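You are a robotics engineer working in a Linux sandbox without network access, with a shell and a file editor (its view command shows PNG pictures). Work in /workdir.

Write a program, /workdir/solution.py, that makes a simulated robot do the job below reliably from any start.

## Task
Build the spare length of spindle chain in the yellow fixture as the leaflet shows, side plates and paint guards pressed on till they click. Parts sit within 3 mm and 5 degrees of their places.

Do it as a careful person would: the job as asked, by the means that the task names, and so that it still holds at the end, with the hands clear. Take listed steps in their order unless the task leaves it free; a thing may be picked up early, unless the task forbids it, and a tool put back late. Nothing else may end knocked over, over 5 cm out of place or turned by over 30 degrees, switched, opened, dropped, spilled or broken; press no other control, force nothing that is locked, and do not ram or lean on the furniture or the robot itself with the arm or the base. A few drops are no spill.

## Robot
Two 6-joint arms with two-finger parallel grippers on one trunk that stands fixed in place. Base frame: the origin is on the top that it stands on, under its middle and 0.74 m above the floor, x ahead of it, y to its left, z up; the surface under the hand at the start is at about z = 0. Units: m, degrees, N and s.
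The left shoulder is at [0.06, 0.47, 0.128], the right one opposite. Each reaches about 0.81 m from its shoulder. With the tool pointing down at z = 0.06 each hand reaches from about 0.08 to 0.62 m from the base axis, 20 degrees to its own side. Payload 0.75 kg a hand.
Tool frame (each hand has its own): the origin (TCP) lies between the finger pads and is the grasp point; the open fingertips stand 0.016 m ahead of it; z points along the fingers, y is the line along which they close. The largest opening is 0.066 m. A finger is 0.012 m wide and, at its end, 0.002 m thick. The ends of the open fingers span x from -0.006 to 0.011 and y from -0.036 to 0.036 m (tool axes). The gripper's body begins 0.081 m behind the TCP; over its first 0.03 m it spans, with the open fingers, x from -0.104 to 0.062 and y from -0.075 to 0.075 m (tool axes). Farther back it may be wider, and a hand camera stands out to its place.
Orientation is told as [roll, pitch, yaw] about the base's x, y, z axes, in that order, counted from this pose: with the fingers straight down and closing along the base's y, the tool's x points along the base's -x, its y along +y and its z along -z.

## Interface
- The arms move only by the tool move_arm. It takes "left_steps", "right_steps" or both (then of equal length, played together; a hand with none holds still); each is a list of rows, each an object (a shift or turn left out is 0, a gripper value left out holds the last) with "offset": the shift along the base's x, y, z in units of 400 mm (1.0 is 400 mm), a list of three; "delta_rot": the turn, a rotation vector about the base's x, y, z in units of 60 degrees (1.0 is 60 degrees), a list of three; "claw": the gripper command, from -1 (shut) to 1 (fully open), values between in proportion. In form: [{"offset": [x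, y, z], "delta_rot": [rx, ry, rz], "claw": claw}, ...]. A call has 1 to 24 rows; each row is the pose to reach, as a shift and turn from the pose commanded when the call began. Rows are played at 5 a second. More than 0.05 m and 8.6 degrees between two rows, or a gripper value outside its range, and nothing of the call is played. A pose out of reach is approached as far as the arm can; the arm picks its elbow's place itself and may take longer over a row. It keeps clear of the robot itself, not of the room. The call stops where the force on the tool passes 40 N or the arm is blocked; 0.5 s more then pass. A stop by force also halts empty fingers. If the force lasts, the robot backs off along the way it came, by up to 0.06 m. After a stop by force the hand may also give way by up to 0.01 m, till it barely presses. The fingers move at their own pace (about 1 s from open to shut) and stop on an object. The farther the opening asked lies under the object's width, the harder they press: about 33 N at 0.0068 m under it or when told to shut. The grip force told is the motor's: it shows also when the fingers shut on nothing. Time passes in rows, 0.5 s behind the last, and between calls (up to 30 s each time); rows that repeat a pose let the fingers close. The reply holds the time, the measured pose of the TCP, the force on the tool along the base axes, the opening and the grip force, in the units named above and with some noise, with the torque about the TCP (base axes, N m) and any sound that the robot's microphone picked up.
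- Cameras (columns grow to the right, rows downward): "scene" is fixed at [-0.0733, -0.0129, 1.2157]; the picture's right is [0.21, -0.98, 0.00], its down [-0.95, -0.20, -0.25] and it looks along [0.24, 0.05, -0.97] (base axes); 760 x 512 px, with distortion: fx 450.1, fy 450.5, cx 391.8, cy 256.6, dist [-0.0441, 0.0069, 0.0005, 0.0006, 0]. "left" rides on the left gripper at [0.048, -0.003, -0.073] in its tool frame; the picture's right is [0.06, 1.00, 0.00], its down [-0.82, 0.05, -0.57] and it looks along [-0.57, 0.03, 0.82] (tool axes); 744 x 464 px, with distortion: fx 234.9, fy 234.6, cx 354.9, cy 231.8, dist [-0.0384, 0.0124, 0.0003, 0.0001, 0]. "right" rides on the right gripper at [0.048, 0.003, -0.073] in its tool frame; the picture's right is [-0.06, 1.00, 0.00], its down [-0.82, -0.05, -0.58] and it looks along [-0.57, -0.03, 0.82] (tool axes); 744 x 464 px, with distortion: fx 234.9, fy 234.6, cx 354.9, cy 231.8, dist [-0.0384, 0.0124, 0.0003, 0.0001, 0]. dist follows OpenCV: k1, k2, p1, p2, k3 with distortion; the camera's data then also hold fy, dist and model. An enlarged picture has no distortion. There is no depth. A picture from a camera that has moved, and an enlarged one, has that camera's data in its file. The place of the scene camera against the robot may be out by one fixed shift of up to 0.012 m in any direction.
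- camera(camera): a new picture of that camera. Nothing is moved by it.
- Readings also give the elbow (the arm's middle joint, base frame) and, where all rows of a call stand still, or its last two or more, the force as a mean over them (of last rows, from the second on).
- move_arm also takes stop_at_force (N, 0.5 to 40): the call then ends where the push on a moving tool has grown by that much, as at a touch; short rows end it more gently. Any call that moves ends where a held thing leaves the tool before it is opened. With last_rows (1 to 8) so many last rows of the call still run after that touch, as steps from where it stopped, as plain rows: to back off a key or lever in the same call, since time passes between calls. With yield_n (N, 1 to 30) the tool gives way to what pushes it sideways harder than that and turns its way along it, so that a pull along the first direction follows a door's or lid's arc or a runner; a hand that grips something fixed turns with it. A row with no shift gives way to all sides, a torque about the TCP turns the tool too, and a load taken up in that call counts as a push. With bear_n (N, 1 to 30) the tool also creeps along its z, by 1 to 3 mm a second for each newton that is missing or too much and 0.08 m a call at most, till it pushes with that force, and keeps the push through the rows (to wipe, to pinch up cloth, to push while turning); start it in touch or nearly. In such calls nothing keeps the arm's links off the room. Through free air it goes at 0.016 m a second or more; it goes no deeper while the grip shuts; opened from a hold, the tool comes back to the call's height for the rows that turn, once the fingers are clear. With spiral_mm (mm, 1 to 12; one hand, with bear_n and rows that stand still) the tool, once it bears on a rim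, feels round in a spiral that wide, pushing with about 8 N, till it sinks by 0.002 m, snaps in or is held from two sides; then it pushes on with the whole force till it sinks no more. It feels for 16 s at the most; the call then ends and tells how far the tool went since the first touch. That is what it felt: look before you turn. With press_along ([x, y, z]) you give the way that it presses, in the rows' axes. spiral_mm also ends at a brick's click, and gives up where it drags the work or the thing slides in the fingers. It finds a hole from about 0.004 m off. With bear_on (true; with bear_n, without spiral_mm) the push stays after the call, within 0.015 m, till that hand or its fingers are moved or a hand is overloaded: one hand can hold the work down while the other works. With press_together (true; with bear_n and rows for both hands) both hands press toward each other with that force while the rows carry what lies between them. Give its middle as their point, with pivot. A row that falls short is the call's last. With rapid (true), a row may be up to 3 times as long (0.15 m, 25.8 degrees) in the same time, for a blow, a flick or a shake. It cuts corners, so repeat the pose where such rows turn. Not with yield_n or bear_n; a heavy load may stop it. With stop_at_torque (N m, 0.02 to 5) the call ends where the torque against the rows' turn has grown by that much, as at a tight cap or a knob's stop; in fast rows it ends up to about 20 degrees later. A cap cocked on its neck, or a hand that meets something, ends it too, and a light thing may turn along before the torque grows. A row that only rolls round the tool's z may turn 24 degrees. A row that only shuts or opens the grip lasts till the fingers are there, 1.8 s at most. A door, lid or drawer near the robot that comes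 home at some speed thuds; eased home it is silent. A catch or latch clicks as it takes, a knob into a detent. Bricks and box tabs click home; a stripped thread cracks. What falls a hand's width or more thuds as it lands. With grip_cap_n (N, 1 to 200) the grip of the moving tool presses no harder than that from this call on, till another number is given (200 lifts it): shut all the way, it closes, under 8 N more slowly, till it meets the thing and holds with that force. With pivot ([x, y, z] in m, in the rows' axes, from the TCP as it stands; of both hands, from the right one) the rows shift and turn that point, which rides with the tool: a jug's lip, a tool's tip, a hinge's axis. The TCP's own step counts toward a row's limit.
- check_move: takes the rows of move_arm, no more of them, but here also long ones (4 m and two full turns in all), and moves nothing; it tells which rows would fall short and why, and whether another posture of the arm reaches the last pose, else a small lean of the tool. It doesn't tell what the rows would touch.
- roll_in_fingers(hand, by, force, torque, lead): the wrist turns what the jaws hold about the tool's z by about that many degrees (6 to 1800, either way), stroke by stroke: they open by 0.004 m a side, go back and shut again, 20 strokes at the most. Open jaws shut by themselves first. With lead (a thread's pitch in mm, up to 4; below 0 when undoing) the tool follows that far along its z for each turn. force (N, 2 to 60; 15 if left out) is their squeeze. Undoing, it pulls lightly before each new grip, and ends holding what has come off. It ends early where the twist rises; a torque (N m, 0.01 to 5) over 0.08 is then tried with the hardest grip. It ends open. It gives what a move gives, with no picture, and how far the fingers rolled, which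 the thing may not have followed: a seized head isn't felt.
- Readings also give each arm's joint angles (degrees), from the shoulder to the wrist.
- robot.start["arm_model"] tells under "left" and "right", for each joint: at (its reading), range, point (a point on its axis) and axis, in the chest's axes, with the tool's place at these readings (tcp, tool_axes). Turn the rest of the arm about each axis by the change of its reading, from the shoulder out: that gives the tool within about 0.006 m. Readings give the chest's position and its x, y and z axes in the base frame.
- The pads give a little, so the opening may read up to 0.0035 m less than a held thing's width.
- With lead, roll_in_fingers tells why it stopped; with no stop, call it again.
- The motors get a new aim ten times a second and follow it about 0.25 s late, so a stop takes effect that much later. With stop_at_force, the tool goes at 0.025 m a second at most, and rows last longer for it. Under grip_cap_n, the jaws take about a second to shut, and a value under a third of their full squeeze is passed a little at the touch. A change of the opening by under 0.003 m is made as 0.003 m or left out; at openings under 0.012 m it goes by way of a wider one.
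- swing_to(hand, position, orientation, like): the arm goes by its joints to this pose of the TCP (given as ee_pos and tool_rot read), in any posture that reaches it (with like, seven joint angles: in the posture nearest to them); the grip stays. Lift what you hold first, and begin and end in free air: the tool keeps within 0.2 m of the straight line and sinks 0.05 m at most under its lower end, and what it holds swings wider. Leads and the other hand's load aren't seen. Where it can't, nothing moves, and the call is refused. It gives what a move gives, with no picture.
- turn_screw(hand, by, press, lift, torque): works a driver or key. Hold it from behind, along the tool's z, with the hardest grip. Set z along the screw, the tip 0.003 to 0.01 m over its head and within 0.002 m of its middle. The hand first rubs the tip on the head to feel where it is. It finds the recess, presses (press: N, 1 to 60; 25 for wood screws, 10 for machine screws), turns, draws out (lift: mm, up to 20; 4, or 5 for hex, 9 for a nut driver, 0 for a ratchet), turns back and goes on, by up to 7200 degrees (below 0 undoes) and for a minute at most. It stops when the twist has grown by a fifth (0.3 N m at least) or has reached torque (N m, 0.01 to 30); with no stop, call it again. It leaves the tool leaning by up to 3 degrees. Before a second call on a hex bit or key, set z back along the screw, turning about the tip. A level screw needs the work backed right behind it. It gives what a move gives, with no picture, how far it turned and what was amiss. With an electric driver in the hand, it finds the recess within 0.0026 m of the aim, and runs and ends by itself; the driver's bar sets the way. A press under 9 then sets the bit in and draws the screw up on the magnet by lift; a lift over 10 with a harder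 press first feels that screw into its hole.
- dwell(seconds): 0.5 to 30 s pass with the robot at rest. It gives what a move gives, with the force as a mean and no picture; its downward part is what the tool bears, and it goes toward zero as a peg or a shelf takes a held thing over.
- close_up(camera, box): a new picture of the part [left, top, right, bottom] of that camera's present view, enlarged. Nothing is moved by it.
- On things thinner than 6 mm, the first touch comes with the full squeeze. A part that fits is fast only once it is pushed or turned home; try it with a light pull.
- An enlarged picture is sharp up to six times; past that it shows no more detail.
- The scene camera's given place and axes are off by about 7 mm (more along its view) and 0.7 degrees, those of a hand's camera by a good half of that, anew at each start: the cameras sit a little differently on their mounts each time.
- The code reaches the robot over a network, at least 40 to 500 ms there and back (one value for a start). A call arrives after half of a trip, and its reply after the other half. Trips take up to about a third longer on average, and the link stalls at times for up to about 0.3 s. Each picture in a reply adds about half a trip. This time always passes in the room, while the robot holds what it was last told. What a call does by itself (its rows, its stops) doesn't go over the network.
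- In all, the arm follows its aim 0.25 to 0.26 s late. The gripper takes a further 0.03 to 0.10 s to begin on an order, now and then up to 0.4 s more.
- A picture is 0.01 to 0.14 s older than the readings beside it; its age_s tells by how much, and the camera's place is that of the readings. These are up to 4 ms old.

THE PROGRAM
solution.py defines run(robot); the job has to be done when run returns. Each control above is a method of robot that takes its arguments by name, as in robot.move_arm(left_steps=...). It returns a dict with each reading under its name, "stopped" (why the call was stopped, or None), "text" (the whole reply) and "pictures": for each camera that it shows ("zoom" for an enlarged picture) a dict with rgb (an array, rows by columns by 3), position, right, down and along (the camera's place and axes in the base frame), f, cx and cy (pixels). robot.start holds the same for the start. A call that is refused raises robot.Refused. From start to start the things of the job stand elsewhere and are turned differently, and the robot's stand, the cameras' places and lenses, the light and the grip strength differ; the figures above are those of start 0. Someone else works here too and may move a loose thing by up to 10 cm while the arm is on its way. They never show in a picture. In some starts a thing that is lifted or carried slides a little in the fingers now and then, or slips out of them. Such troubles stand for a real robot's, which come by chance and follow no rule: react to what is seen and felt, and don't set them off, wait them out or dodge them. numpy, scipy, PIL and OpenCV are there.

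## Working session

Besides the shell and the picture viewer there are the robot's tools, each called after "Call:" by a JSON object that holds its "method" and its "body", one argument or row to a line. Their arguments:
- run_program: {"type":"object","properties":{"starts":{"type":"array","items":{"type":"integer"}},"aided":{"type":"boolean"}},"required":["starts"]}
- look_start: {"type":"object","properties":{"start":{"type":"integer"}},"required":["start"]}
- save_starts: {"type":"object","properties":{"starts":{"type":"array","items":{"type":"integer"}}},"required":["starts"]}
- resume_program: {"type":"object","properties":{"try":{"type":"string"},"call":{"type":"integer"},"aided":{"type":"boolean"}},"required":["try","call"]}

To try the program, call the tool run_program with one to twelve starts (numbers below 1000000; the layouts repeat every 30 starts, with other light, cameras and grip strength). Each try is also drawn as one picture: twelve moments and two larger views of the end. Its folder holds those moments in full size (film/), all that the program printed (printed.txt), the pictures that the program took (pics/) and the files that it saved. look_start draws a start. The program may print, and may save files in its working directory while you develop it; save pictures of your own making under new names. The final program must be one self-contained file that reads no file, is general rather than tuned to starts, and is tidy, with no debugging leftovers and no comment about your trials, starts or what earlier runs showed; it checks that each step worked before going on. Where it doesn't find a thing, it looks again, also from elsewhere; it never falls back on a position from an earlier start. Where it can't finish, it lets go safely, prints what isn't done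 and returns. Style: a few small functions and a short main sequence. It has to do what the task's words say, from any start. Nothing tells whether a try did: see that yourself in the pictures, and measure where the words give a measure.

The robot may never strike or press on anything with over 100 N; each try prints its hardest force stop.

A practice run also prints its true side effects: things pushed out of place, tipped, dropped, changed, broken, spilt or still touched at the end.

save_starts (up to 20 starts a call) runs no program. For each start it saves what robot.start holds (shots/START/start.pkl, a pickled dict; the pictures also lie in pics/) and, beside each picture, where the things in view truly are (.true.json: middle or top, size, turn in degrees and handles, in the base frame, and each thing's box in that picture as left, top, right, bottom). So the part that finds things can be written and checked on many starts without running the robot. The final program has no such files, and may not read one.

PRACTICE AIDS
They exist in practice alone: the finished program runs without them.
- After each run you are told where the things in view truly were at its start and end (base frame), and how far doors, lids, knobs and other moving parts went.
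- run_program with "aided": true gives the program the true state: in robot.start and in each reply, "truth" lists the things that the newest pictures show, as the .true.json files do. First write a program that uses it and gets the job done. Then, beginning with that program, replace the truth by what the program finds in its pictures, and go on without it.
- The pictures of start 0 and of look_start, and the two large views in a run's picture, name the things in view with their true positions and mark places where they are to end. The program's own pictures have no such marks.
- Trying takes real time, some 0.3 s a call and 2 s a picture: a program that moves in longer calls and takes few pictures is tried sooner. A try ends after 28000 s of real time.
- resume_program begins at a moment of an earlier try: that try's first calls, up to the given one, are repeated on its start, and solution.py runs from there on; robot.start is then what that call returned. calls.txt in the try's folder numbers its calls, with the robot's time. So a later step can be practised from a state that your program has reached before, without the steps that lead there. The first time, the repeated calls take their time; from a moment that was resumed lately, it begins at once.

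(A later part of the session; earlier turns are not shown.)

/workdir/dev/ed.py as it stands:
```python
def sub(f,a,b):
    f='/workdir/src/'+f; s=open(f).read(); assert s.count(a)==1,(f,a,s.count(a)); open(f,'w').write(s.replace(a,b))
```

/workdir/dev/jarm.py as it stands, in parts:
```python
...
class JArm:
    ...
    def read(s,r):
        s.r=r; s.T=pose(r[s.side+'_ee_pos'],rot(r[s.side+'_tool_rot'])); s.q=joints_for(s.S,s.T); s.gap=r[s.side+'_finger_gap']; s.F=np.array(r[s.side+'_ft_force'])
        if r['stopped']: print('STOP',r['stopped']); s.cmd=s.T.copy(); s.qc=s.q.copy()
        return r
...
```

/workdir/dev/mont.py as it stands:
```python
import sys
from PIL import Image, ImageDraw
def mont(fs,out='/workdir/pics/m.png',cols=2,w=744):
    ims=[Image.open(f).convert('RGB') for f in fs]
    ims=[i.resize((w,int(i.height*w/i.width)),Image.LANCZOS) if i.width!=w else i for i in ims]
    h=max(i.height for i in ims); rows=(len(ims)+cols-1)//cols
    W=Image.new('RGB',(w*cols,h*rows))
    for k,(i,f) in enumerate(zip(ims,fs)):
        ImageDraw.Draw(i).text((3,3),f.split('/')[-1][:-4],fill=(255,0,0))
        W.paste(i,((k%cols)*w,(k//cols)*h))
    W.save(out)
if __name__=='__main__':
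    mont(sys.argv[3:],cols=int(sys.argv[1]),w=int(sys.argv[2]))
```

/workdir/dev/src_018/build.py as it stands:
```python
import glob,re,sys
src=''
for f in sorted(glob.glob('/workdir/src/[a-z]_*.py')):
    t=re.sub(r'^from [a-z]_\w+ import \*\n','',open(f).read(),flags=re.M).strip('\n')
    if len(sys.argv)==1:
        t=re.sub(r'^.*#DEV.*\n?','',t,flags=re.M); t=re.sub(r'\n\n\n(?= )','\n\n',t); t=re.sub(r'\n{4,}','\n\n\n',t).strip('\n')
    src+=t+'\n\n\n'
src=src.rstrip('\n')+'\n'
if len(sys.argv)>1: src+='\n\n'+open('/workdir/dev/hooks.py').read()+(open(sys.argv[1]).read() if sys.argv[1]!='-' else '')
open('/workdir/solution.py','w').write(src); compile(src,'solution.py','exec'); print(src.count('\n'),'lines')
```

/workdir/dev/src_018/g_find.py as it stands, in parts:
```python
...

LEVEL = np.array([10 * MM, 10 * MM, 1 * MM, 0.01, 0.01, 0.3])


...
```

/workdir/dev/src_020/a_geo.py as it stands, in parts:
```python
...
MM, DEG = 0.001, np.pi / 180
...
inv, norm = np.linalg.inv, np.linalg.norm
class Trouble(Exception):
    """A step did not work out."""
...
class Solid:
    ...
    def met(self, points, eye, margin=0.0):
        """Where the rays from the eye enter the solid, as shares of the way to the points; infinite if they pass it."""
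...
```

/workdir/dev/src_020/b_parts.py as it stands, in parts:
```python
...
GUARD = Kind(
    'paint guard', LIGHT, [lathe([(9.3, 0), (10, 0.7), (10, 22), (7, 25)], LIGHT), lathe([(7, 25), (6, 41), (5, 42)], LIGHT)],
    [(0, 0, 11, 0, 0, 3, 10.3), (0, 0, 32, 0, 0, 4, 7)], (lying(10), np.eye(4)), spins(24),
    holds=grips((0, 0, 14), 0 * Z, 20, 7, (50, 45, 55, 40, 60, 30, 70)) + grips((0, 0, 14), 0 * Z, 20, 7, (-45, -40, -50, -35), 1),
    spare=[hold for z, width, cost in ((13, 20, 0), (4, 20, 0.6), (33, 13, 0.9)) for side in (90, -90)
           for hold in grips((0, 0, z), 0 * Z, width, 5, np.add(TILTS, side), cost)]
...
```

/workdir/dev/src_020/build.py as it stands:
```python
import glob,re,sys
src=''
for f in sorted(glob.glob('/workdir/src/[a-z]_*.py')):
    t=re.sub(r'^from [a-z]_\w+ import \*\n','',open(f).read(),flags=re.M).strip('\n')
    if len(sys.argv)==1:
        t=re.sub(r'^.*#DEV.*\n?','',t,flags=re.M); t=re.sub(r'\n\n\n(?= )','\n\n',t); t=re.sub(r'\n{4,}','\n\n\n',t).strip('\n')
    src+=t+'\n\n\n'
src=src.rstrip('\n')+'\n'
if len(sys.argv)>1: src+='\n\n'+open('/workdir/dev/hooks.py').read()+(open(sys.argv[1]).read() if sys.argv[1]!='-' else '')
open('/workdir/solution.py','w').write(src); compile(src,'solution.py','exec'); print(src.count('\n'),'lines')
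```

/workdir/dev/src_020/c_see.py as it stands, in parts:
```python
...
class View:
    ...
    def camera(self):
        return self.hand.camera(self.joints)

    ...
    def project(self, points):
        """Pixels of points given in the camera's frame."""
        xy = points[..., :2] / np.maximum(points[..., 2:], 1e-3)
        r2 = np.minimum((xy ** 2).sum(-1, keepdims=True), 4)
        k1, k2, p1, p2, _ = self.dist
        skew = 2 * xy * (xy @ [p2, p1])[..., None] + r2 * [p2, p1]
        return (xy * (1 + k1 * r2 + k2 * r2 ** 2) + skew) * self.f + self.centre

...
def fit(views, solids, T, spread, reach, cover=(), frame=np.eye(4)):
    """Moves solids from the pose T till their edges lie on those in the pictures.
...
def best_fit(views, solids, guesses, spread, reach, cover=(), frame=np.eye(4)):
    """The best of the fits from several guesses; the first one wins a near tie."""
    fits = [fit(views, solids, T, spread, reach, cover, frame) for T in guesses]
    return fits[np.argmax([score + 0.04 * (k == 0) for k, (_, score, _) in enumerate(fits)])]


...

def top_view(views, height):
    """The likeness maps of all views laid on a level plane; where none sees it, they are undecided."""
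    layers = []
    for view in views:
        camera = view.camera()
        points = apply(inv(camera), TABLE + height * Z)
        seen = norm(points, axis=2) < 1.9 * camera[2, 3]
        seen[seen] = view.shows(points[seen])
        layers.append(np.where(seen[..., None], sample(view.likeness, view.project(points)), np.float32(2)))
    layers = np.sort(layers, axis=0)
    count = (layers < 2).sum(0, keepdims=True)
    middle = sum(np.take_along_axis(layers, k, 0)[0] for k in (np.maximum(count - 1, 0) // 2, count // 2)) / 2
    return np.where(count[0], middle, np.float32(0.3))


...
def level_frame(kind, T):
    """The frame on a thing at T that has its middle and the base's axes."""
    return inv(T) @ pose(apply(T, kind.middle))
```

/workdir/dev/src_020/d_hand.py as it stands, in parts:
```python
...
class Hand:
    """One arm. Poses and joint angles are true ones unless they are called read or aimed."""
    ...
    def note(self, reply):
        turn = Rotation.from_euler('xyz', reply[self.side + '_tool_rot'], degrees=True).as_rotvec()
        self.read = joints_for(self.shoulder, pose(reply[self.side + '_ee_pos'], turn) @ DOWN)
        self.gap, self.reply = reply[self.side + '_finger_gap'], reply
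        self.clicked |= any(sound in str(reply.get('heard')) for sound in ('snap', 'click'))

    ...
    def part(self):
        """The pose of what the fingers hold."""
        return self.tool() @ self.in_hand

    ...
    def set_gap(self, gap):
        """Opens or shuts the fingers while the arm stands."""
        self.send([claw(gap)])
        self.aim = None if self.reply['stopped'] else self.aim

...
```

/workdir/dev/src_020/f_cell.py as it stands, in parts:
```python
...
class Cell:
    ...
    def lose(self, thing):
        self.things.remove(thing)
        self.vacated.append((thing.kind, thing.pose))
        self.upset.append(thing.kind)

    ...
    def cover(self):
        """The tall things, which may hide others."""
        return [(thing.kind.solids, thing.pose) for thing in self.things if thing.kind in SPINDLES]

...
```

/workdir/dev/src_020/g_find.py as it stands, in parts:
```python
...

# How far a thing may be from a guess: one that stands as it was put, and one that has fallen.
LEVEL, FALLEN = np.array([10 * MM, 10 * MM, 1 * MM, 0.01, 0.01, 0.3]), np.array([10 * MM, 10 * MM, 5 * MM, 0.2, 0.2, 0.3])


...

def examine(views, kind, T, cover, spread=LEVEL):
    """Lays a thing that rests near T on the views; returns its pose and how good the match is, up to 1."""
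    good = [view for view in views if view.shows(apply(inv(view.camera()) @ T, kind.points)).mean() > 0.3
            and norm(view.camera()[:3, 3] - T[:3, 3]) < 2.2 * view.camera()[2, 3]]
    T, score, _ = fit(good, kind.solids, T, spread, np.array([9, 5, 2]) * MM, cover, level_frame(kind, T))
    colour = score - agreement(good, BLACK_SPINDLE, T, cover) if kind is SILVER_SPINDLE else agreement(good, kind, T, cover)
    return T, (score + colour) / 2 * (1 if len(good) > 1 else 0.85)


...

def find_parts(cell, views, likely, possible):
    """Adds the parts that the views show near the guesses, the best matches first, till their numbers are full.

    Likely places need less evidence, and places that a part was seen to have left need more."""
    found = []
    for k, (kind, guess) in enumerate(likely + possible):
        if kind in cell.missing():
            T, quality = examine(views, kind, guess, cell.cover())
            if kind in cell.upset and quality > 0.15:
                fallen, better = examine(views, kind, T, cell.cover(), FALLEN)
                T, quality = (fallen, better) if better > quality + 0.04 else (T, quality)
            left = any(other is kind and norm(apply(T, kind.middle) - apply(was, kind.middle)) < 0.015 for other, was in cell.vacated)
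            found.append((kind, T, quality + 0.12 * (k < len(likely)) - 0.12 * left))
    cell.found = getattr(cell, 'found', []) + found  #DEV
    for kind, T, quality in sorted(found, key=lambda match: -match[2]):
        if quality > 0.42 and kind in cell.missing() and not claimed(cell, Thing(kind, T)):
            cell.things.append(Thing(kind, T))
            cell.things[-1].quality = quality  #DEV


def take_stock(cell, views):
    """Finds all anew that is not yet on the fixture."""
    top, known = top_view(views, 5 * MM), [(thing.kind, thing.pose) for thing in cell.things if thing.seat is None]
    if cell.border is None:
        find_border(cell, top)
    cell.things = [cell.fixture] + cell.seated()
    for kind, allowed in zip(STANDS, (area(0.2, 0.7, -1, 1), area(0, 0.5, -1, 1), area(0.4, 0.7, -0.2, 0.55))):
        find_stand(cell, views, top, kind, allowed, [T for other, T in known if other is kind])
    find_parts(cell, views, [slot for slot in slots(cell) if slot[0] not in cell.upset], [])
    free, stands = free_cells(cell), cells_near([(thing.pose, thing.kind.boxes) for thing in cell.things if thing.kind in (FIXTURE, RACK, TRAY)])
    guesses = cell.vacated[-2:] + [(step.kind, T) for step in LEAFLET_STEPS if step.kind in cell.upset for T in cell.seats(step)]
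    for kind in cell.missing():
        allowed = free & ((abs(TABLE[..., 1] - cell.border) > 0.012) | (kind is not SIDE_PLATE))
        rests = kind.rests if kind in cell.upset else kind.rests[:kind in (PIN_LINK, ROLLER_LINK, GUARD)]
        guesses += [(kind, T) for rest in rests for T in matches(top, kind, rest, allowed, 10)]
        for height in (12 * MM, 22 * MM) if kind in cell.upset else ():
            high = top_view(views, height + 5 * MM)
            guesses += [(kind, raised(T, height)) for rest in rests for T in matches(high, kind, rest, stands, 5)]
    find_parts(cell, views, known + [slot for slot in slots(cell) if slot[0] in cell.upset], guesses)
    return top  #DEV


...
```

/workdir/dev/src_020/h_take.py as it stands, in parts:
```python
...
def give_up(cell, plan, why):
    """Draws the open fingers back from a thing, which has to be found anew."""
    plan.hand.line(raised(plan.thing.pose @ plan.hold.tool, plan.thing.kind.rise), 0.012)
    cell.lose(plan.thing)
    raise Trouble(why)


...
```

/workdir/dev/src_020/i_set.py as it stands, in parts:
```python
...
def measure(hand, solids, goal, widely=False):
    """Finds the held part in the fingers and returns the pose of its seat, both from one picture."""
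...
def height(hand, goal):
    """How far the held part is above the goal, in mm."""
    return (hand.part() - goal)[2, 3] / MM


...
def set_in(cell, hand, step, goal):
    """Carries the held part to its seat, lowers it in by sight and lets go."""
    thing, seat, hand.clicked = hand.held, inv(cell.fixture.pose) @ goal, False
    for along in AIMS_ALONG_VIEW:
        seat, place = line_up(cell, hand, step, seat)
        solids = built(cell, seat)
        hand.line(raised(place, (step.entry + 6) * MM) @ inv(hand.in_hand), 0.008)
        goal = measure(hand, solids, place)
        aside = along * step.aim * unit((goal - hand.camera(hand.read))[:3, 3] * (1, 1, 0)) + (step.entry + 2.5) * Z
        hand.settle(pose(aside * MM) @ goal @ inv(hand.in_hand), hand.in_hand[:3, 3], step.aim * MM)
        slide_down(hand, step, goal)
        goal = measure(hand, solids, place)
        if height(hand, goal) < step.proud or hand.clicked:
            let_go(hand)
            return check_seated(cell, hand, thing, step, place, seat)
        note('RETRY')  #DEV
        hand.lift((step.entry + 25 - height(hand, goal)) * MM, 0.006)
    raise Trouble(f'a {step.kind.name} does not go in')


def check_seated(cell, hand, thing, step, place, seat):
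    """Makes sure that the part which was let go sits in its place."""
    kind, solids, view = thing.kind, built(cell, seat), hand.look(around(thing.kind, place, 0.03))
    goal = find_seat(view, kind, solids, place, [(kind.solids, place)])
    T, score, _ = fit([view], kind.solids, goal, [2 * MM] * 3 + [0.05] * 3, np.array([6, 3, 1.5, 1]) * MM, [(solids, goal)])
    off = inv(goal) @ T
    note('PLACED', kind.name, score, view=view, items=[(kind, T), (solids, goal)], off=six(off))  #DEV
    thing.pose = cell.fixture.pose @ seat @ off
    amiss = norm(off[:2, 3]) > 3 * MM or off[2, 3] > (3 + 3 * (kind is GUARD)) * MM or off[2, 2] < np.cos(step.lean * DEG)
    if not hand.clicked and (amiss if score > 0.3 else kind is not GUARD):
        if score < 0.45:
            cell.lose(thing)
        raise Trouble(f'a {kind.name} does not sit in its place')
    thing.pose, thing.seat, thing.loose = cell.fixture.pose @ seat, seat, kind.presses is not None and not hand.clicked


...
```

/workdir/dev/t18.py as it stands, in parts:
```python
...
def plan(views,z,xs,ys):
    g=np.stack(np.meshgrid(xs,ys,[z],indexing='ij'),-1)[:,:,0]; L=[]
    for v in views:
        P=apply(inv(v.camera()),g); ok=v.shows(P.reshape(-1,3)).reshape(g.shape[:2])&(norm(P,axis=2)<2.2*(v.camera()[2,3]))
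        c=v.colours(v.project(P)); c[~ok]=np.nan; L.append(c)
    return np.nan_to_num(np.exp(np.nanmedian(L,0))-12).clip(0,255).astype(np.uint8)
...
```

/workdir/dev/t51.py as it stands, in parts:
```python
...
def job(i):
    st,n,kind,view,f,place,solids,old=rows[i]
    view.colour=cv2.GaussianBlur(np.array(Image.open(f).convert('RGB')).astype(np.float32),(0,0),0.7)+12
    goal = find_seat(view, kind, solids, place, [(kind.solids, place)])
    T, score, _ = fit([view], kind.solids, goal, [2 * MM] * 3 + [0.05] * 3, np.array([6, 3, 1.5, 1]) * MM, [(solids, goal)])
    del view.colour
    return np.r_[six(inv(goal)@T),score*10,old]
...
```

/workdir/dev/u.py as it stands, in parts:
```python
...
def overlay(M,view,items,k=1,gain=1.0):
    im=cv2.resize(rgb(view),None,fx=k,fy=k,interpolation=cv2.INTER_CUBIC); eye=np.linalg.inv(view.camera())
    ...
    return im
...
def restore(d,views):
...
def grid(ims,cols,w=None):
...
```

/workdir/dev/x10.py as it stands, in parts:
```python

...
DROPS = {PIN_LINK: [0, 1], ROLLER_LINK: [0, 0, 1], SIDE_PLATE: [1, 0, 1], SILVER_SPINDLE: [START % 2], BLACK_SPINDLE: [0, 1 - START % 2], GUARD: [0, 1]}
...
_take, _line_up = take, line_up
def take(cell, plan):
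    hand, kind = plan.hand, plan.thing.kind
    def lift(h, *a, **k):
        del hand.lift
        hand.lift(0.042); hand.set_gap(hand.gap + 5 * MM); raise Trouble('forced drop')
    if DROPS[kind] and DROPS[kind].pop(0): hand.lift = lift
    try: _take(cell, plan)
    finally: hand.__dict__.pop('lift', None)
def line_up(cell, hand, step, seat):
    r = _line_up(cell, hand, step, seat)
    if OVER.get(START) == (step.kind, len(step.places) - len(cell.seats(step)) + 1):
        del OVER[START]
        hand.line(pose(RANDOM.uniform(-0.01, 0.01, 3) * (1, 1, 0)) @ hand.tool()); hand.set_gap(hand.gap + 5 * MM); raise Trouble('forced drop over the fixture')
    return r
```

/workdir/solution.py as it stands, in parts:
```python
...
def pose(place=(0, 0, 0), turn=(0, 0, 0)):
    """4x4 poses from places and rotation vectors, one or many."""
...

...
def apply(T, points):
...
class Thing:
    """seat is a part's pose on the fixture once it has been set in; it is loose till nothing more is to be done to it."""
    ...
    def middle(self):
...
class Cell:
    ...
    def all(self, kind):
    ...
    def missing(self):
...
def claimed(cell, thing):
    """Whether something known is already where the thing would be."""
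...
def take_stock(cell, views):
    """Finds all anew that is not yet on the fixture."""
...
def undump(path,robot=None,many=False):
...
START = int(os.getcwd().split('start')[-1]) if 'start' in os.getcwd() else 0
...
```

```bash
cd /workdir && python3 - <<'E'
s=open('dev/x10.py').read()
a=s.index('def take('); b=s.index('def line_up(')
s=s[:a]+'''ARMED, _lift = [], Hand.lift
def lift(hand, *a, **k):
    if ARMED:
        ARMED.clear(); _lift(hand, 0.042); hand.set_gap(hand.gap + 5 * MM); raise Trouble('forced drop')
    _lift(hand, *a, **k)
Hand.lift = lift
def take(cell, plan):
    kind = plan.thing.kind
    if DROPS[kind] and DROPS[kind].pop(0): ARMED.append(1)
    try: _take(cell, plan)
    finally: ARMED.clear()
'''+s[b:]
open('dev/x10.py','w').write(s)
s=open('dev/hooks.py').read()
s+='''_run=run
def run(robot):
    try: _run(robot)
    except Exception as e:
        open('crash.txt','w').write(traceback.format_exc()); print('CRASH',repr(e)[:100])
'''
open('dev/hooks.py','w').write(s)
E
sed -n 80,120p dev/mock.py; for s in 10 16 32 33; do grep -h "entered\|SPIRAL\|PLACED\|RETRY\|TROUBLE\|TAKE" runs/020_start$s/notes.txt | cut -c1-130; echo; done
```

```text
                        b=balls_of(t.kind,inv(s.T[h])@t.pose) if len(t.kind.holds) else np.zeros((0,4))
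                        b=b[(abs(b[:,0]-.002)<.004+b[:,3]*.5)&(abs(b[:,2]-.008)<.008+b[:,3]*.5)&(abs(b[:,1])<s.gap[h]/2)]
                        if len(b) and (b[:,1]+b[:,3]).max()-(b[:,1]-b[:,3]).min()>g:
                            w=(b[:,1]+b[:,3]).max()-(b[:,1]-b[:,3]).min(); g=min(t.kind.holds+t.kind.spare,key=lambda x:norm(twist(inv(t.pose@t.kind.turns@x.tool)@s.T[h])*[30,30,30,1,1,1],axis=1).min()).width-.001; s.held[h]=(t,inv(s.T[h])@t.pose); break
                    s.gap[h]=g
        if not s.held[h] and len(rows)>8 and s.t>80 and s.R.random()<s.move:
            c=[t for t in s.things if t.kind in NEEDED and s.seat(t) is None]
            if c: t=min(c,key=lambda t:norm(t.pose[:3,3]-s.T[h][:3,3])); s.lay(t,t.pose[:3,3]*(1,1,0)+np.r_[s.R.uniform(-.06,.06,2),0]); print('MOCK moved',t.kind.name)
        if not s.held[h] and s.gap[h]<.002:
            tip=apply(s.T[h],.016*Z)
            for t in s.things:
                if t.kind in (SIDE_PLATE,GUARD) and s.seat(t) is not None:
                    top=apply(t.pose,t.kind.points[:,2].max()*Z); d=tip-top
                    if d[2]<0 and norm(d[:2])<.008-d[2]*.8 and d[2]>-.06:
                        s.T[h]=s.touch if hasattr(t,'touched') else pose(-d[2]*Z)@s.T[h]; s.touch=s.T[h]; t.touched=1
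                        if d[2]<-.015 and not hasattr(t,'snap'): t.snap=1; snd=dict(heard='snap')
        return s.reply(**snd)
def layout(n):
    cell,_=undump(f'/workdir/dev/sv{n}.pkl'); return [Thing(t.kind,t.pose) for t in cell.things],cell.border
if __name__=='__main__':
    n=int(sys.argv[1]); d=f'/tmp/mock_start{n}'; os.system(f'rm -rf {d}; mkdir {d}'); os.chdir(d)
    m=Mock(n%30,*layout(n%30),*[float(a) for a in sys.argv[2:4]],seed=n); t=time.time(); M.run(m)
    print('mock',n,'seated',sum(m.seat(t) is not None for t in m.things),'snapped',sum(hasattr(t,'snap') for t in m.things),'sim %.0fs real %.0fs'%(m.t,time.time()-t))
27 48s TAKE pin link right 0 0.75 [159.5 -107.2 23.1] [259.7 -79.9 12.0]
43 96s entered off=[-0.7 1.4 3.8 0.1 0.5 0.0] F=[0.9 -1.0 10.3]
44 113s SPIRAL off=[-4.1 3.3 0.6 0.5 2.5 -0.5] F=[-0.8 -1.9 3.5]
49 118s PLACED pin link 0.27 off=[0.1 1.2 1.3 1.5 0.8 -0.4]
49 118s TROUBLE a pin link does not sit in its place 
71 166s TAKE pin link left 2 0.88 [323.9 191.8 22.7] [257.4 59.6 12.0]

27 50s TAKE pin link right 0 0.72 [134.1 -54.4 22.9] [257.4 -81.3 12.0]
49 114s entered off=[0.6 -0.1 0.5 -0.1 0.0 0.0] F=[-1.4 -0.3 9.3]
53 117s PLACED pin link 0.55 off=[0.1 0.0 0.8 0.1 -0.0 -0.2]
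53 117s TAKE pin link left 0 0.75 [304.4 164.8 23.1] [260.5 57.9 12.0]

27 49s TAKE pin link left 0 0.73 [121.5 55.8 23.3] [253.7 58.1 12.0]
46 105s entered off=[1.5 0.4 3.4 0.1 -0.1 0.1] F=[-1.3 1.2 9.7]
47 118s SPIRAL off=[-0.9 -0.4 0.6 1.0 0.7 0.4] F=[0.1 0.0 -0.8]
52 123s PLACED pin link 0.55 off=[-0.3 -0.2 0.6 -0.6 -0.1 -0.1]
52 123s TAKE pin link left 0 0.98 [287.4 202.1 22.9] [252.7 -11.8 12.0]

27 50s TAKE pin link left 0 0.73 [160.3 26.2 23.0] [258.0 107.0 12.0]
44 104s entered off=[-0.3 0.1 3.0 0.1 -0.1 0.1] F=[-1.0 0.7 8.5]
45 114s SPIRAL off=[1.2 0.1 -0.3 -0.6 -0.8 0.0] F=[-0.6 0.1 0.0]
50 119s PLACED pin link 0.55 off=[0.5 0.3 0.8 0.0 0.0 0.1]
50 119s TAKE pin link left 0 0.83 [436.4 205.6 23.9] [257.0 36.8 12.0]
```

```bash
cd /workdir && sed -n '12,40p' runs/020_start10/notes.txt | cut -c1-400; rm -f pics/m.png; python3 dev/mont.py 2 1400 runs/020_start10/o0045.jpg runs/020_start10/o0049.jpg
```

```text
40 89s   in fingers 0.35 [-0.4 -0.7 -0.3 0.6 -1.9 0.6] 40.60
40 89s   seat 0.63
40 89s measure seat=[0.1 0.1 0.0 -0.1 -0.0 0.0] off=[0.9 -0.4 10.9 2.0 -0.7 -0.6]
41 92s   settle miss=[-0.7 0.3 -0.3] q=[2.1 1.0 -1.2 -2.4 1.5 1.1]
42 94s   settle miss=[-0.1 -0.0 -0.1] q=[0.1 -0.3 0.8 0.1 -0.9 -2.8]
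43 96s entered off=[-0.7 1.4 3.8 0.1 0.5 0.0] F=[0.9 -1.0 10.3]
44 113s SPIRAL off=[-4.1 3.3 0.6 0.5 2.5 -0.5] F=[-0.8 -1.9 3.5]
45 113s   in fingers 0.34 [0.4 0.1 0.6 -1.1 0.7 -1.4] 40.60
45 113s   seat 0.71
45 113s measure seat=[0.2 0.4 -0.1 -0.0 0.0 -0.0] off=[-4.9 2.2 0.2 -0.2 3.8 0.9]
49 118s   seat 0.74
49 118s PLACED pin link 0.27 off=[0.1 1.2 1.3 1.5 0.8 -0.4]
49 118s TROUBLE a pin link does not sit in its place 
71 166s stock [('fix', 258, -10, 18, 0.0), ('rac', 422, -108, 4, 0.65), ('tra', 302, -258, 12, 0.56), ('lea', 565, 128, 133, 0.59), ('bla', 421, -81, 76, 0.84), ('sid', 348, -258, 23, 0.83), ('bla', 414, 18, 78, 0.83), ('bla', 424, -131, 74, 0.83), ('sid', 302, -255, 23, 0.82), ('bla', 417, -32, 77, 0.8), ('sid', 257, -252, 24, 0.69), ('sil', 439, -235, 83, 0.57), ('sil', 429, -182, 85, 0.51), ('p
71 166s TAKE pin link left 2 0.88 [323.9 191.8 22.7] [257.4 59.6 12.0]
74 199s spot pin link 0.44 step=[-0.8 1.4 -0.0 -0.3 -0.3 0.4]
```

View /workdir/pics/m.png

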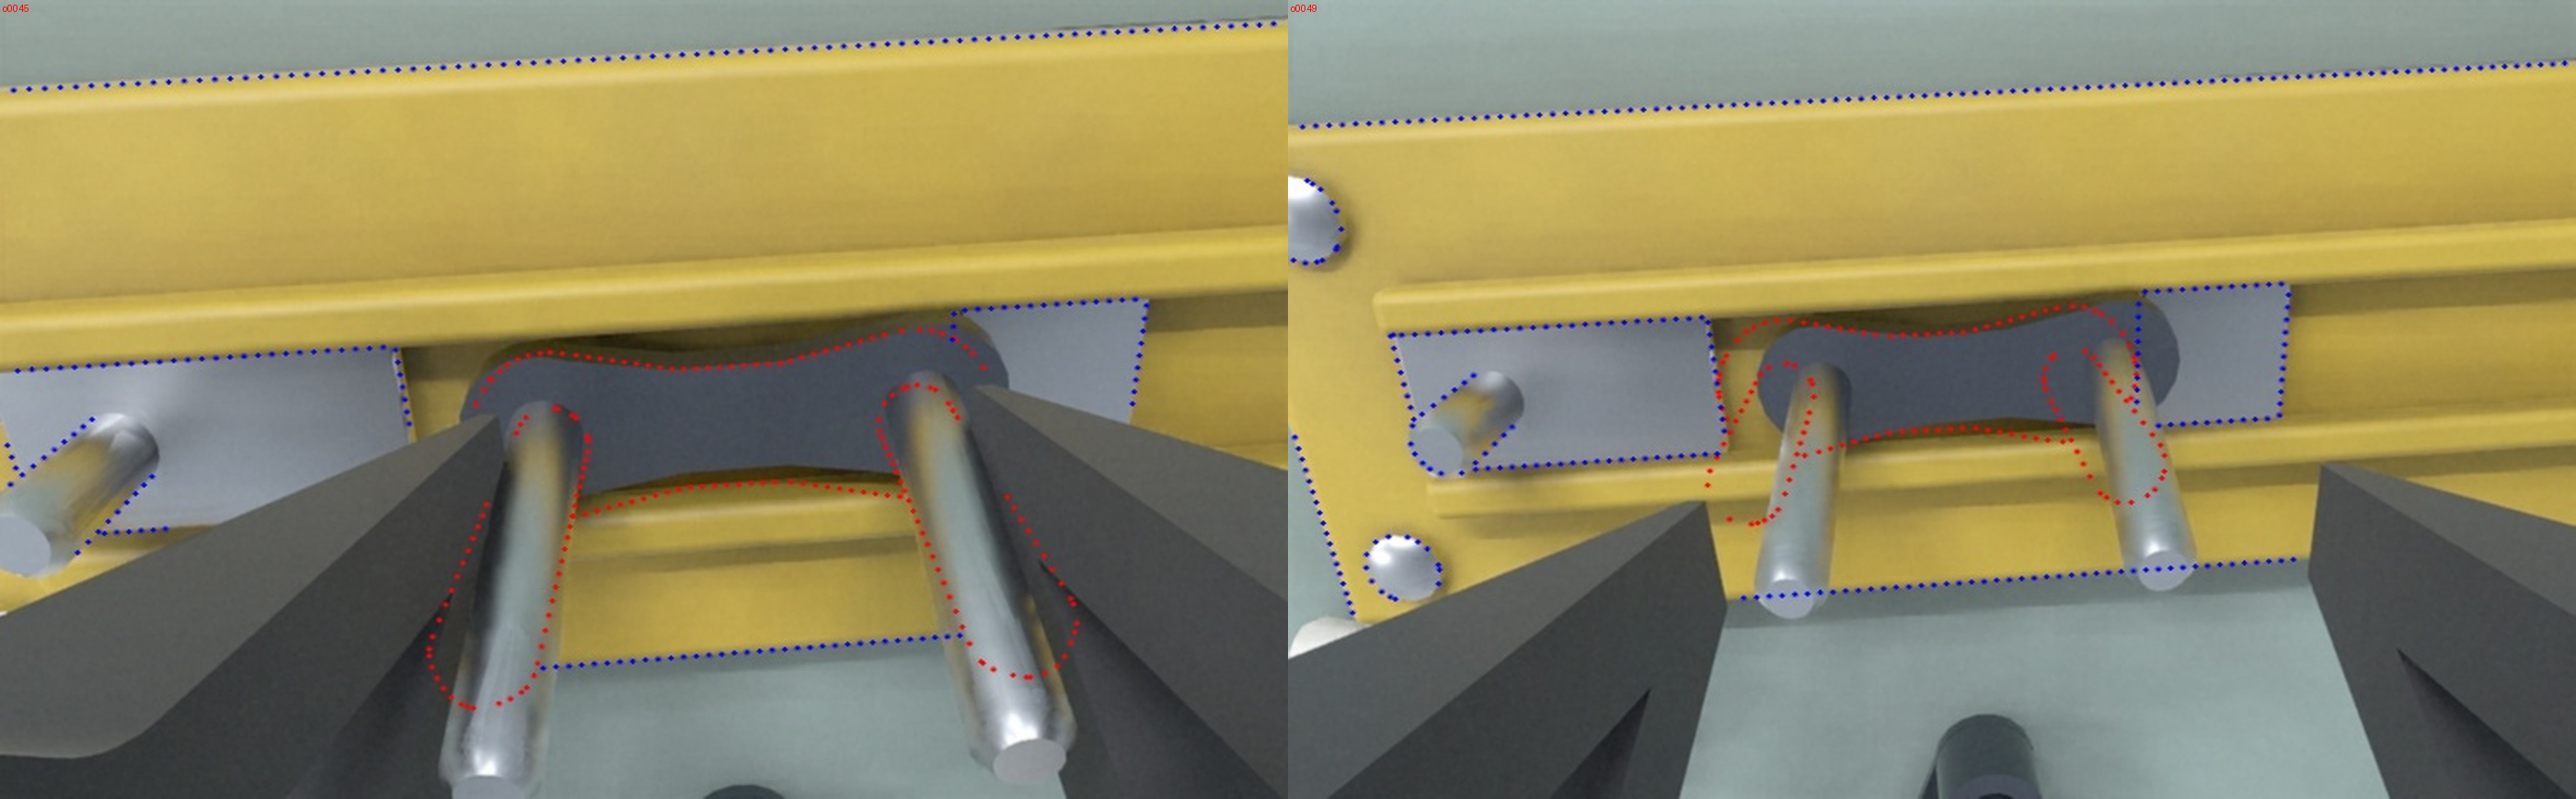

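```bash
cd /workdir && grep "^71 .*stock" runs/020_start10/notes.txt | grep -o "('pin[^)]*)"; sed -n 1,40p dev/u.py | cut -c1-200; cat > dev/t52.py <<'E'
# rerun the finder on a later survey: t52.py RUN START N
import sys; sys.path[:0]=['/workdir','/workdir/dev']
from u import *
import solution as M, glob
from solution import *
r,st,n=sys.argv[1:4]; d=f'/workdir/runs/{r}_start{st}'
after,views=undump(f'{d}/survey{n}.pkl'); restore(d,views)
cell=undump(d+'/cell%d.pkl'%max(c for c in [int(f.split('cell')[-1][:-4]) for f in glob.glob(d+'/cell*.pkl')] if c<int(n)))
gone=[k for k in cell.upset]; cell.upset,cell.vacated=after.upset,after.vacated
for h,g in zip(cell.hands,after.hands): h.errors=g.errors
cell.things=[t for t in cell.things if not any(t is h.held for h in cell.hands)]
t=time.process_time(); take_stock(cell,views); print('t %.1f'%(time.process_time()-t),'missing',[k.name for k in cell.missing()])
k=cell.upset[-1]
for x in cell.all(k): print('took',x.middle()*1000,getattr(x,'quality',0),x.pose[:3,2])
for kind,T,q in sorted([f for f in cell.found if f[0] is k],key=lambda f:-f[2])[:8]: print('%.2f'%q,apply(T,k.middle)*1000,T[:3,2],claimed(cell,Thing(k,T)))
E
python3 dev/t52.py 020 10 71
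```

```text
('pin', 324, 192, 23, 0.81)
('pin', 13, 124, 23, 0.79)
('pin', 4, 110, 5, 0.44)
import sys; sys.path.insert(0,'/workdir/src')
import glob,pickle,json,time
import numpy as np,cv2
from PIL import Image
from tools import load,readlog,hcat
np.set_printoptions(linewidth=220,suppress=True,precision=2)
class Fake:
    def __init__(s,d):
        s.log=readlog(d); s.start=s.log[0][3]
def rgb(view): return np.clip(view.colour-12,0,255).astype(np.uint8)
def overlay(M,view,items,k=1,gain=1.0):
    im=cv2.resize(rgb(view),None,fx=k,fy=k,interpolation=cv2.INTER_CUBIC); eye=np.linalg.inv(view.camera())
    if gain!=1: im=(255*(im/255.)**(1/gain)).astype(np.uint8)
    for n,(solids,T) in enumerate(items):
        cover=[(s,eye@t) for j,(s,t) in enumerate(items) if j!=n]
        for p in M.outline(view,solids,eye@T,cover,spacing=5/k)[1]:
            cv2.circle(im,tuple(np.round(((p+.5)*k-.5)*16).astype(int)),9,[(255,0,0),(255,0,255),(0,0,255)][n%3],-1,cv2.LINE_AA,4)
    return im
def picfiles(d):
    ns=[l[0] for l in readlog(d) if l[1] in ('camera','close_up')]
    fs=sorted(glob.glob(d+'/pics/*.png'),key=lambda f:int(f.split('/')[-1].split('_')[0]))
    fs=fs[len(fs)-len(ns):]
    return dict(zip(ns,fs))
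def restore(d,views):
    P=picfiles(d)
    for v in views:
        v.colour=cv2.GaussianBlur(np.array(Image.open(P[v.n]).convert('RGB')).astype(np.float32),(0,0),0.7)+12
def truth(n):
    out={}
    for f in glob.glob(f'/workdir/shots/{n}/pics/*.true.json'):
        j=json.load(open(f)); j=j if isinstance(j,list) else j.get('things',j)
        for t in j: out[(t['name'],tuple(t['centre']))]=t
    return list(out.values())
def grid(ims,cols,w=None):
    if w: ims=[cv2.resize(i,(w,int(i.shape[0]*w/i.shape[1])),interpolation=cv2.INTER_AREA) for i in ims]
    h=max(i.shape[0] for i in ims); w=max(i.shape[1] for i in ims); W=np.zeros((h*((len(ims)+cols-1)//cols),w*cols,3),np.uint8)
    for k,i in enumerate(ims): W[k//cols*h:k//cols*h+i.shape[0],k%cols*w:k%cols*w+i.shape[1]]=i
    Image.fromarray(W).save('/workdir/pics/m.png')
def moves(M,d):
    """list of (n, side, aims[rows,6], read_before, read_after, reply, kw)"""
t 28.0 missing []
took [323.95 191.84  22.71] 0.8137419813386206 [ 0. -0.  1.]
took [ 13.12 124.06  23.26] 0.7939177320382473 [ 0. -0.  1.]
took [  3.93 110.17   5.29] 0.436367555598985 [-0.75 -0.66 -0.1 ]
0.81 [323.95 191.84  22.71] [ 0. -0.  1.] True
0.79 [ 13.12 124.06  23.26] [ 0. -0.  1.] True
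0.69 [323.87 191.84  22.9 ] [-0. -0.  1.] True
0.68 [ 13.12 124.06  23.24] [ 0. -0.  1.] True
0.60 [389.54 153.75  23.02] [-0.  0.  1.] True
0.58 [115.36 116.06  23.67] [-0. -0.  1.] True
0.53 [91.41 51.82 23.04] [-0. -0.  1.] True
0.46 [339.76 -83.45  22.79] [-0. -0.  1.] True
```

```bash
cd /workdir && cat >> dev/t52.py <<'E'
if len(sys.argv)>4:
    p=np.array(sys.argv[4].split(','),float)*MM; near=sorted([f for f in cell.found if f[0] is k and norm(apply(f[1],k.middle)[:2]-p)<0.025],key=lambda f:-f[2])
    for kind,T,q in near[:8]: print('near %.2f'%q,apply(T,k.middle)*1000,T[:3,2],T[:3,0],claimed(cell,Thing(k,T)))
    ims=[]
    for v in views[:12]:
        c=v.project(apply(inv(v.camera()),np.r_[p,0.02]))
        if (c>20).all() and (c<v.size-20).all():
            im=overlay(M,v,[(k.solids,near[0][1])] if near else [],3); im=np.pad(im,((180,180),(180,180),(0,0))); x,y=(c*3).astype(int); ims.append(im[y:y+360,x:x+360])
    grid(ims,5)
E
rm -f pics/m.png; python3 dev/t52.py 020 10 71 262,-77 | grep near
```

```text
near 0.42 [258.73 -77.65  36.99] [-0.02 -0.09  1.  ] [ 0.03 -1.   -0.09] False
near 0.39 [258.41 -76.93  35.44] [-0. -0.  1.] [0.01 1.   0.  ] False
```

View /workdir/pics/m.png

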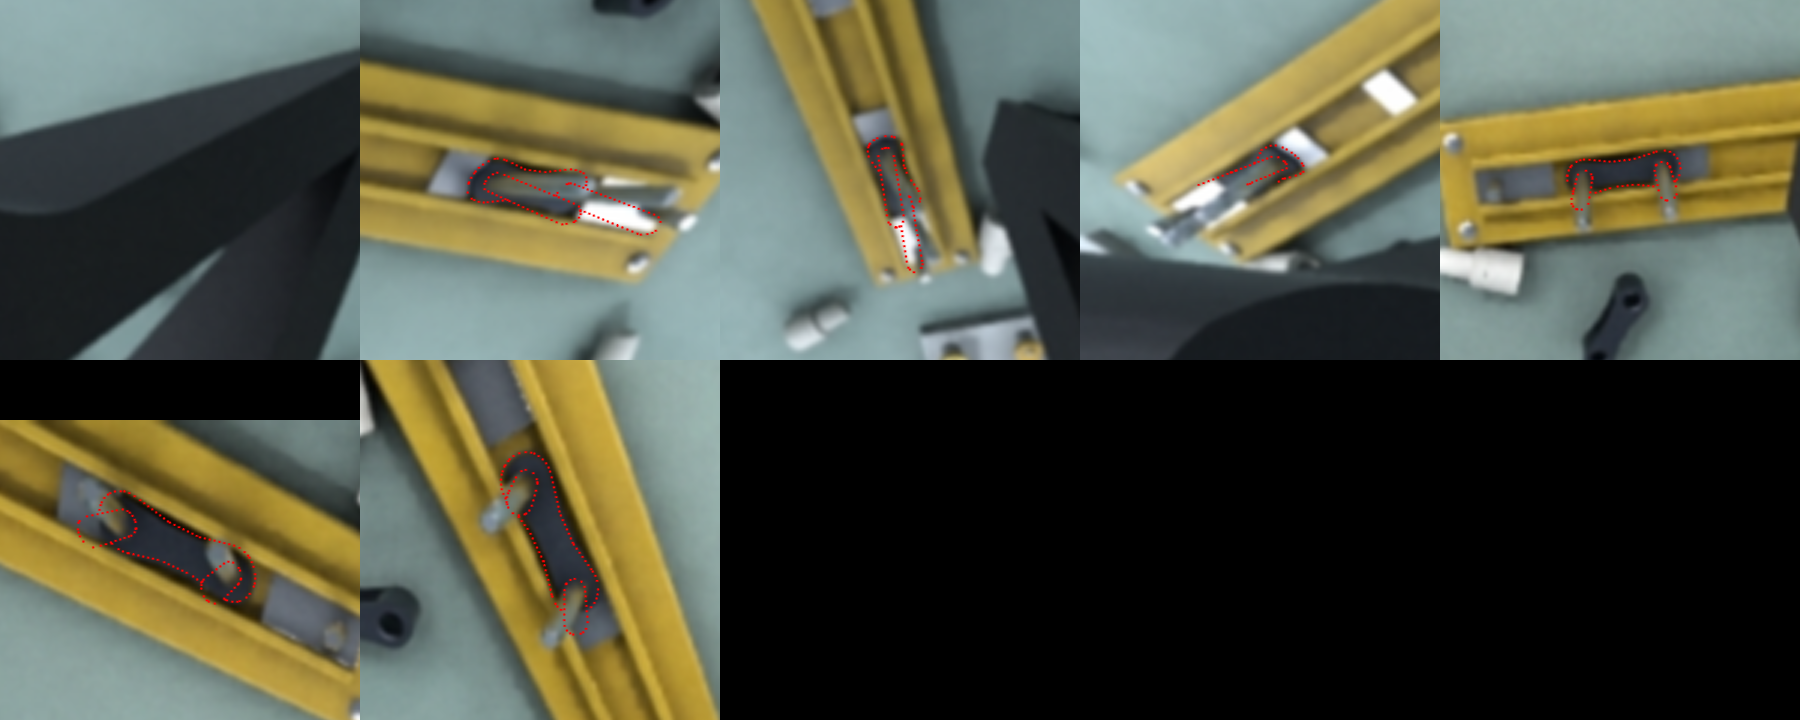

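```bash
cd /workdir && python3 - <<'E'
import sys; sys.path.insert(0,'dev')
from ed import sub
sub('c_see.py','''def top_view(''','''def fit_askew(views, kind, T, cover):
    """The pose of a part near T that may lean any way, and the share of its edge points that were met."""
    for angle in (14 * DEG, 9 * DEG):
        guesses = [T @ pose(kind.middle, angle * way) @ pose(-kind.middle) for way in (0 * X, X, -X, Y, -Y)]
        T, score, _ = best_fit(views, kind.solids, guesses, [6 * MM] * 3 + [0.1] * 3, np.array([9, 5, 2, 1]) * MM, cover, pose(kind.middle))
    return T, score


def top_view(''')
sub('g_find.py','''# How far a thing may be from a guess: one that stands as it was put, and one that has fallen.
LEVEL, FALLEN = np.array([10 * MM, 10 * MM, 1 * MM, 0.01, 0.01, 0.3]), np.array([10 * MM, 10 * MM, 5 * MM, 0.2, 0.2, 0.3])
''','''LEVEL = np.array([10 * MM, 10 * MM, 1 * MM, 0.01, 0.01, 0.3])
''')
sub('g_find.py','def examine(views, kind, T, cover, spread=LEVEL):','def examine(views, kind, T, cover, askew=False):')
sub('g_find.py','''    T, score, _ = fit(good, kind.solids, T, spread, np.array([9, 5, 2]) * MM, cover, level_frame(kind, T))
''','''    T = fit_askew(good, kind, T, cover)[0] if askew else T
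    T, score, _ = fit(good, kind.solids, T, LEVEL, np.array([9, 5, 2]) * MM, cover, level_frame(kind, T))
''')
s=open('src/g_find.py').read()
a=s.index('def find_parts('); b=s.index('def take_stock')
s=s[:a]+'''def add_parts(cell, found, least):
    """Adds the best of the parts that were found, till their numbers are full."""
    for kind, T, quality in sorted(found, key=lambda match: -match[2]):
        if quality > least and kind in cell.missing() and not claimed(cell, Thing(kind, T)):
            cell.things.append(Thing(kind, T))
            cell.things[-1].quality = quality  #DEV


def find_parts(cell, views, likely, possible):
    """Adds the parts that the views show near the guesses; one of a kind that has fallen may lie askew.

    Likely places need less evidence, and places that a part was seen to have left need more."""
    def match(kind, guess, bonus, askew=False):
        T, quality = examine(views, kind, guess, cell.cover(), askew)
        left = any(other is kind and norm(apply(T, kind.middle) - apply(was, kind.middle)) < 0.015 for other, was in cell.vacated)
        return kind, T, quality + bonus - 0.12 * left

    found = [match(*guess, 0.12 * (k < len(likely))) for k, guess in enumerate(likely + possible) if guess[0] in cell.missing()]
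    add_parts(cell, [entry for entry in found if entry[0] not in cell.upset or entry[2] > 0.65], 0.42)
    for kind in set(cell.missing()) & set(cell.upset):
        others = sorted((entry for entry in found if entry[0] is kind and not claimed(cell, Thing(*entry[:2]))), key=lambda entry: -entry[2])
        found += [match(kind, T, -0.04, True) for _, T, _ in others[:6]]
    add_parts(cell, found, 0.42)
    cell.found = getattr(cell, 'found', []) + found  #DEV


'''+s[b:]
open('src/g_find.py','w').write(s)
sub('i_set.py','''        goal = measure(hand, solids, place)
        if height(hand, goal) < step.proud or hand.clicked:''','''        goal = measure(hand, solids, place, widely=True)
        if height(hand, goal) < step.proud and norm((hand.part() - goal)[:2, 3]) < 4 * MM or hand.clicked:''')
sub('i_set.py','''    off = inv(goal) @ T
    note('PLACED\'''','''    if score < 0.4:
        T, score = max((T, score + 0.1), fit_askew([view], kind, T, [(solids, goal)]), key=lambda found: found[1])
    off = inv(goal) @ T
    note('PLACED\'''')
E
python3 src/build.py - && python3 dev/t52.py 020 10 71 262,-77 | cut -c1-150 | grep -v "True$"; cd dev; sed -i 's/^    del view.colour/    if score<0.4: T,score=max((T,score+.1),fit_askew([view],kind,T,[(solids,goal)]),key=lambda f:f[1])\n    del view.colour/' t51.py; python3 t51.py 020 2>&1 | head -4
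```

```text
1633 lines
t 30.3 missing []
took [323.95 191.84  22.71] 0.8137419813386206 [ 0. -0.  1.]
took [ 13.12 124.06  23.26] 0.7939177320382473 [ 0. -0.  1.]
took [  3.93 110.17   5.29] 0.436367555598985 [-0.75 -0.66 -0.1 ]
near 0.41 [262.8  -77.38  38.09] [ 0.21 -0.1   0.97] [-0.03  0.99  0.11] False
near 0.41 [263.   -77.5   38.84] [ 0.22 -0.09  0.97] [ 0.04 -0.99 -0.1 ] False
near 0.39 [258.41 -76.93  35.44] [-0. -0.  1.] [0.01 1.   0.  ] False
near 0.34 [258.58 -79.14  36.33] [-0.02 -0.02  1.  ] [ 0.03 -1.   -0.01] False
/workdir/dev/t51.py:25: RuntimeWarning: Mean of empty slice.
  m=np.array([r[2] is kind for r in rows]); A=R[m]; print('%-15s'%kind.name,len(A),'mean',A.mean(0)[:7],'sd',A.std(0)[:7],'old sd',A.std(0)[7:])
numpy/_core/_methods.py:136: RuntimeWarning: invalid value encountered in divide
  ret = um.true_divide(
```

```bash
cd /workdir && python3 - <<'E'
import sys; sys.path.insert(0,'dev')
from ed import sub
sub('f_cell.py','''        self.vacated.append((thing.kind, thing.pose))
''','')
sub('h_take.py','''    cell.lose(plan.thing)
    raise Trouble(why)''','''    cell.lose(plan.thing)
    cell.vacated.append((plan.thing.kind, plan.thing.pose))
    raise Trouble(why)''')
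E
sed -i 's/^gone=.*/cell.upset,cell.vacated=after.upset,after.vacated[:-1] if os.environ.get("POP") else after.vacated/' dev/t52.py; sed -i 's/^import solution as M, glob/import solution as M, glob, os/' dev/t52.py
python3 src/build.py - && POP=1 python3 dev/t52.py 020 10 71 262,-77 | cut -c1-150 | grep -v "True$" & (cd /workdir/dev; sleep 2; python3 t51.py 020 2>/dev/null | head -3); wait
```

```text
1633 lines
pin link        12 mean [-0.4  0.2  1.  -1.   0.3  0.1  5.5] sd [1.3 0.4 1.  2.9 1.  0.7 0.2] old sd [0.3 0.5 0.2 0.5 0.2 0.2]
     (10, 49) [ -4.5   0.5   4.4 -10.6   3.5   2.2   5.2   0.1   1.2   1.3   1.5   0.8  -0.4]
roller link     0 mean [nan nan nan nan nan nan nan] sd [nan nan nan nan nan nan nan] old sd [nan nan nan nan nan nan]
t 30.6 missing []
took [323.95 191.84  22.71] 0.8137419813386206 [ 0. -0.  1.]
took [ 13.12 124.06  23.26] 0.7939177320382473 [ 0. -0.  1.]
took [262.8  -77.38  38.09] 0.5270393980586341 [ 0.21 -0.1   0.97]
```

```bash
cd /workdir && python3 - <<'E'
import sys; sys.path.insert(0,'dev')
from ed import sub
sub('i_set.py','''    if score < 0.4:
        T, score = max((T, score + 0.1), fit_askew([view], kind, T, [(solids, goal)]), key=lambda found: found[1])
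''','''    if score < 0.4 and kind is not GUARD:
        T, score = fit_askew([view], kind, T, [(solids, goal)])
''')
sub('i_set.py',"        if score < 0.45:\n            cell.lose","        if score < 0.4:\n            cell.lose")
E
python3 src/build.py dev/x10.py && (timeout 570 python3 dev/mock.py 1 2>&1 | tail -14 | cut -c1-150) & (cd /workdir; sleep 3; timeout 570 python3 dev/mock.py 10 2>&1 | tail -14 | cut -c1-150); wait
```

```text
1656 lines
```

```bash
cd /workdir && for n in 1 10; do grep -c "" /tmp/mock_start$n/notes.txt; grep "TAKE\|TROUBLE" /tmp/mock_start$n/notes.txt | cut -c1-100 | tail -22; ls /tmp/mock_start$n/crash.txt 2>/dev/null; done
```

```text
217
27 47s TAKE pin link left 0 0.72 [172.3 49.9 23.1] [259.7 92.4 12.0]
48 77s TAKE pin link left 0 0.94 [317.0 361.3 23.2] [259.1 162.4 12.0]
58 93s TROUBLE forced drop 
81 137s TAKE pin link left 2 1.11 [317.4 360.9 23.5] [260.1 22.4 12.0]
103 172s TAKE pin link left 2 1.39 [234.2 355.9 23.3] [259.1 162.4 12.0]
123 200s TAKE roller link left 0 0.76 [346.4 277.6 9.5] [259.4 127.4 15.0]
144 231s TAKE roller link left 0 0.80 [380.6 371.8 9.3] [259.9 57.4 15.0]
165 263s TAKE roller link left 0 0.83 [143.1 148.3 9.3] [258.9 197.4 15.0]
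174 273s TROUBLE forced drop 
197 319s TAKE roller link left 0 0.67 [143.1 147.7 9.3] [258.9 197.4 15.0]
219 351s TAKE roller link left 0 1.22 [335.1 431.6 8.9] [260.4 -12.6 15.0]
240 379s TAKE side plate right 0 1.61 [275.3 -111.6 24.9] [260.2 22.4 33.0]
250 394s TROUBLE forced drop 
295 485s TAKE side plate right 0 1.76 [230.3 -118.6 23.8] [260.2 22.4 33.0]
371 623s TAKE side plate right 4 3.08 [185.4 -125.5 24.0] [259.7 92.4 33.0]
380 635s TROUBLE forced drop 
425 723s TROUBLE a side plate is not to be found 
472 816s TROUBLE a side plate is not to be found 
516 900s TROUBLE a side plate is not to be found 
218
27 46s TAKE pin link right 0 0.74 [160.8 -108.4 23.0] [261.2 -81.1 12.0]
47 74s TAKE pin link left 0 0.75 [325.9 190.9 23.0] [259.9 59.0 12.0]
57 88s TROUBLE forced drop 
81 134s TAKE pin link left 0 0.57 [326.3 190.7 23.0] [259.9 59.0 12.0]
102 162s TAKE pin link left 0 1.04 [15.7 122.8 23.0] [260.5 -11.0 12.0]
123 192s TAKE roller link left 0 0.71 [94.6 51.1 9.3] [259.4 94.0 15.0]
144 223s TAKE roller link right 0 0.76 [340.8 -84.7 9.2] [261.6 -115.9 15.0]
166 257s TAKE roller link left 0 0.82 [118.0 115.8 9.5] [260.1 24.0 15.0]
176 274s TROUBLE forced drop 
198 319s TAKE roller link left 0 0.75 [117.9 115.3 9.1] [260.1 24.0 15.0]
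220 352s TAKE roller link left 1 1.28 [391.8 153.6 8.4] [260.8 -45.9 15.0]
241 383s TAKE side plate right 0 1.20 [306.0 -257.9 21.1] [261.2 -81.0 33.0]
251 399s TROUBLE forced drop 
296 487s TAKE side plate right 0 1.26 [350.9 -262.1 21.0] [261.2 -81.0 33.0]
377 626s TAKE side plate right 0 1.39 [260.4 -255.7 21.1] [260.6 -10.9 33.0]
386 637s TROUBLE forced drop 
434 732s TROUBLE a side plate is not to be found 
480 825s TROUBLE a side plate is not to be found 
528 918s TROUBLE a side plate is not to be found 
```

```bash
cd /workdir && rm -rf dev/src_021 && cp -r src dev/src_021
```

```text
(no output)
```

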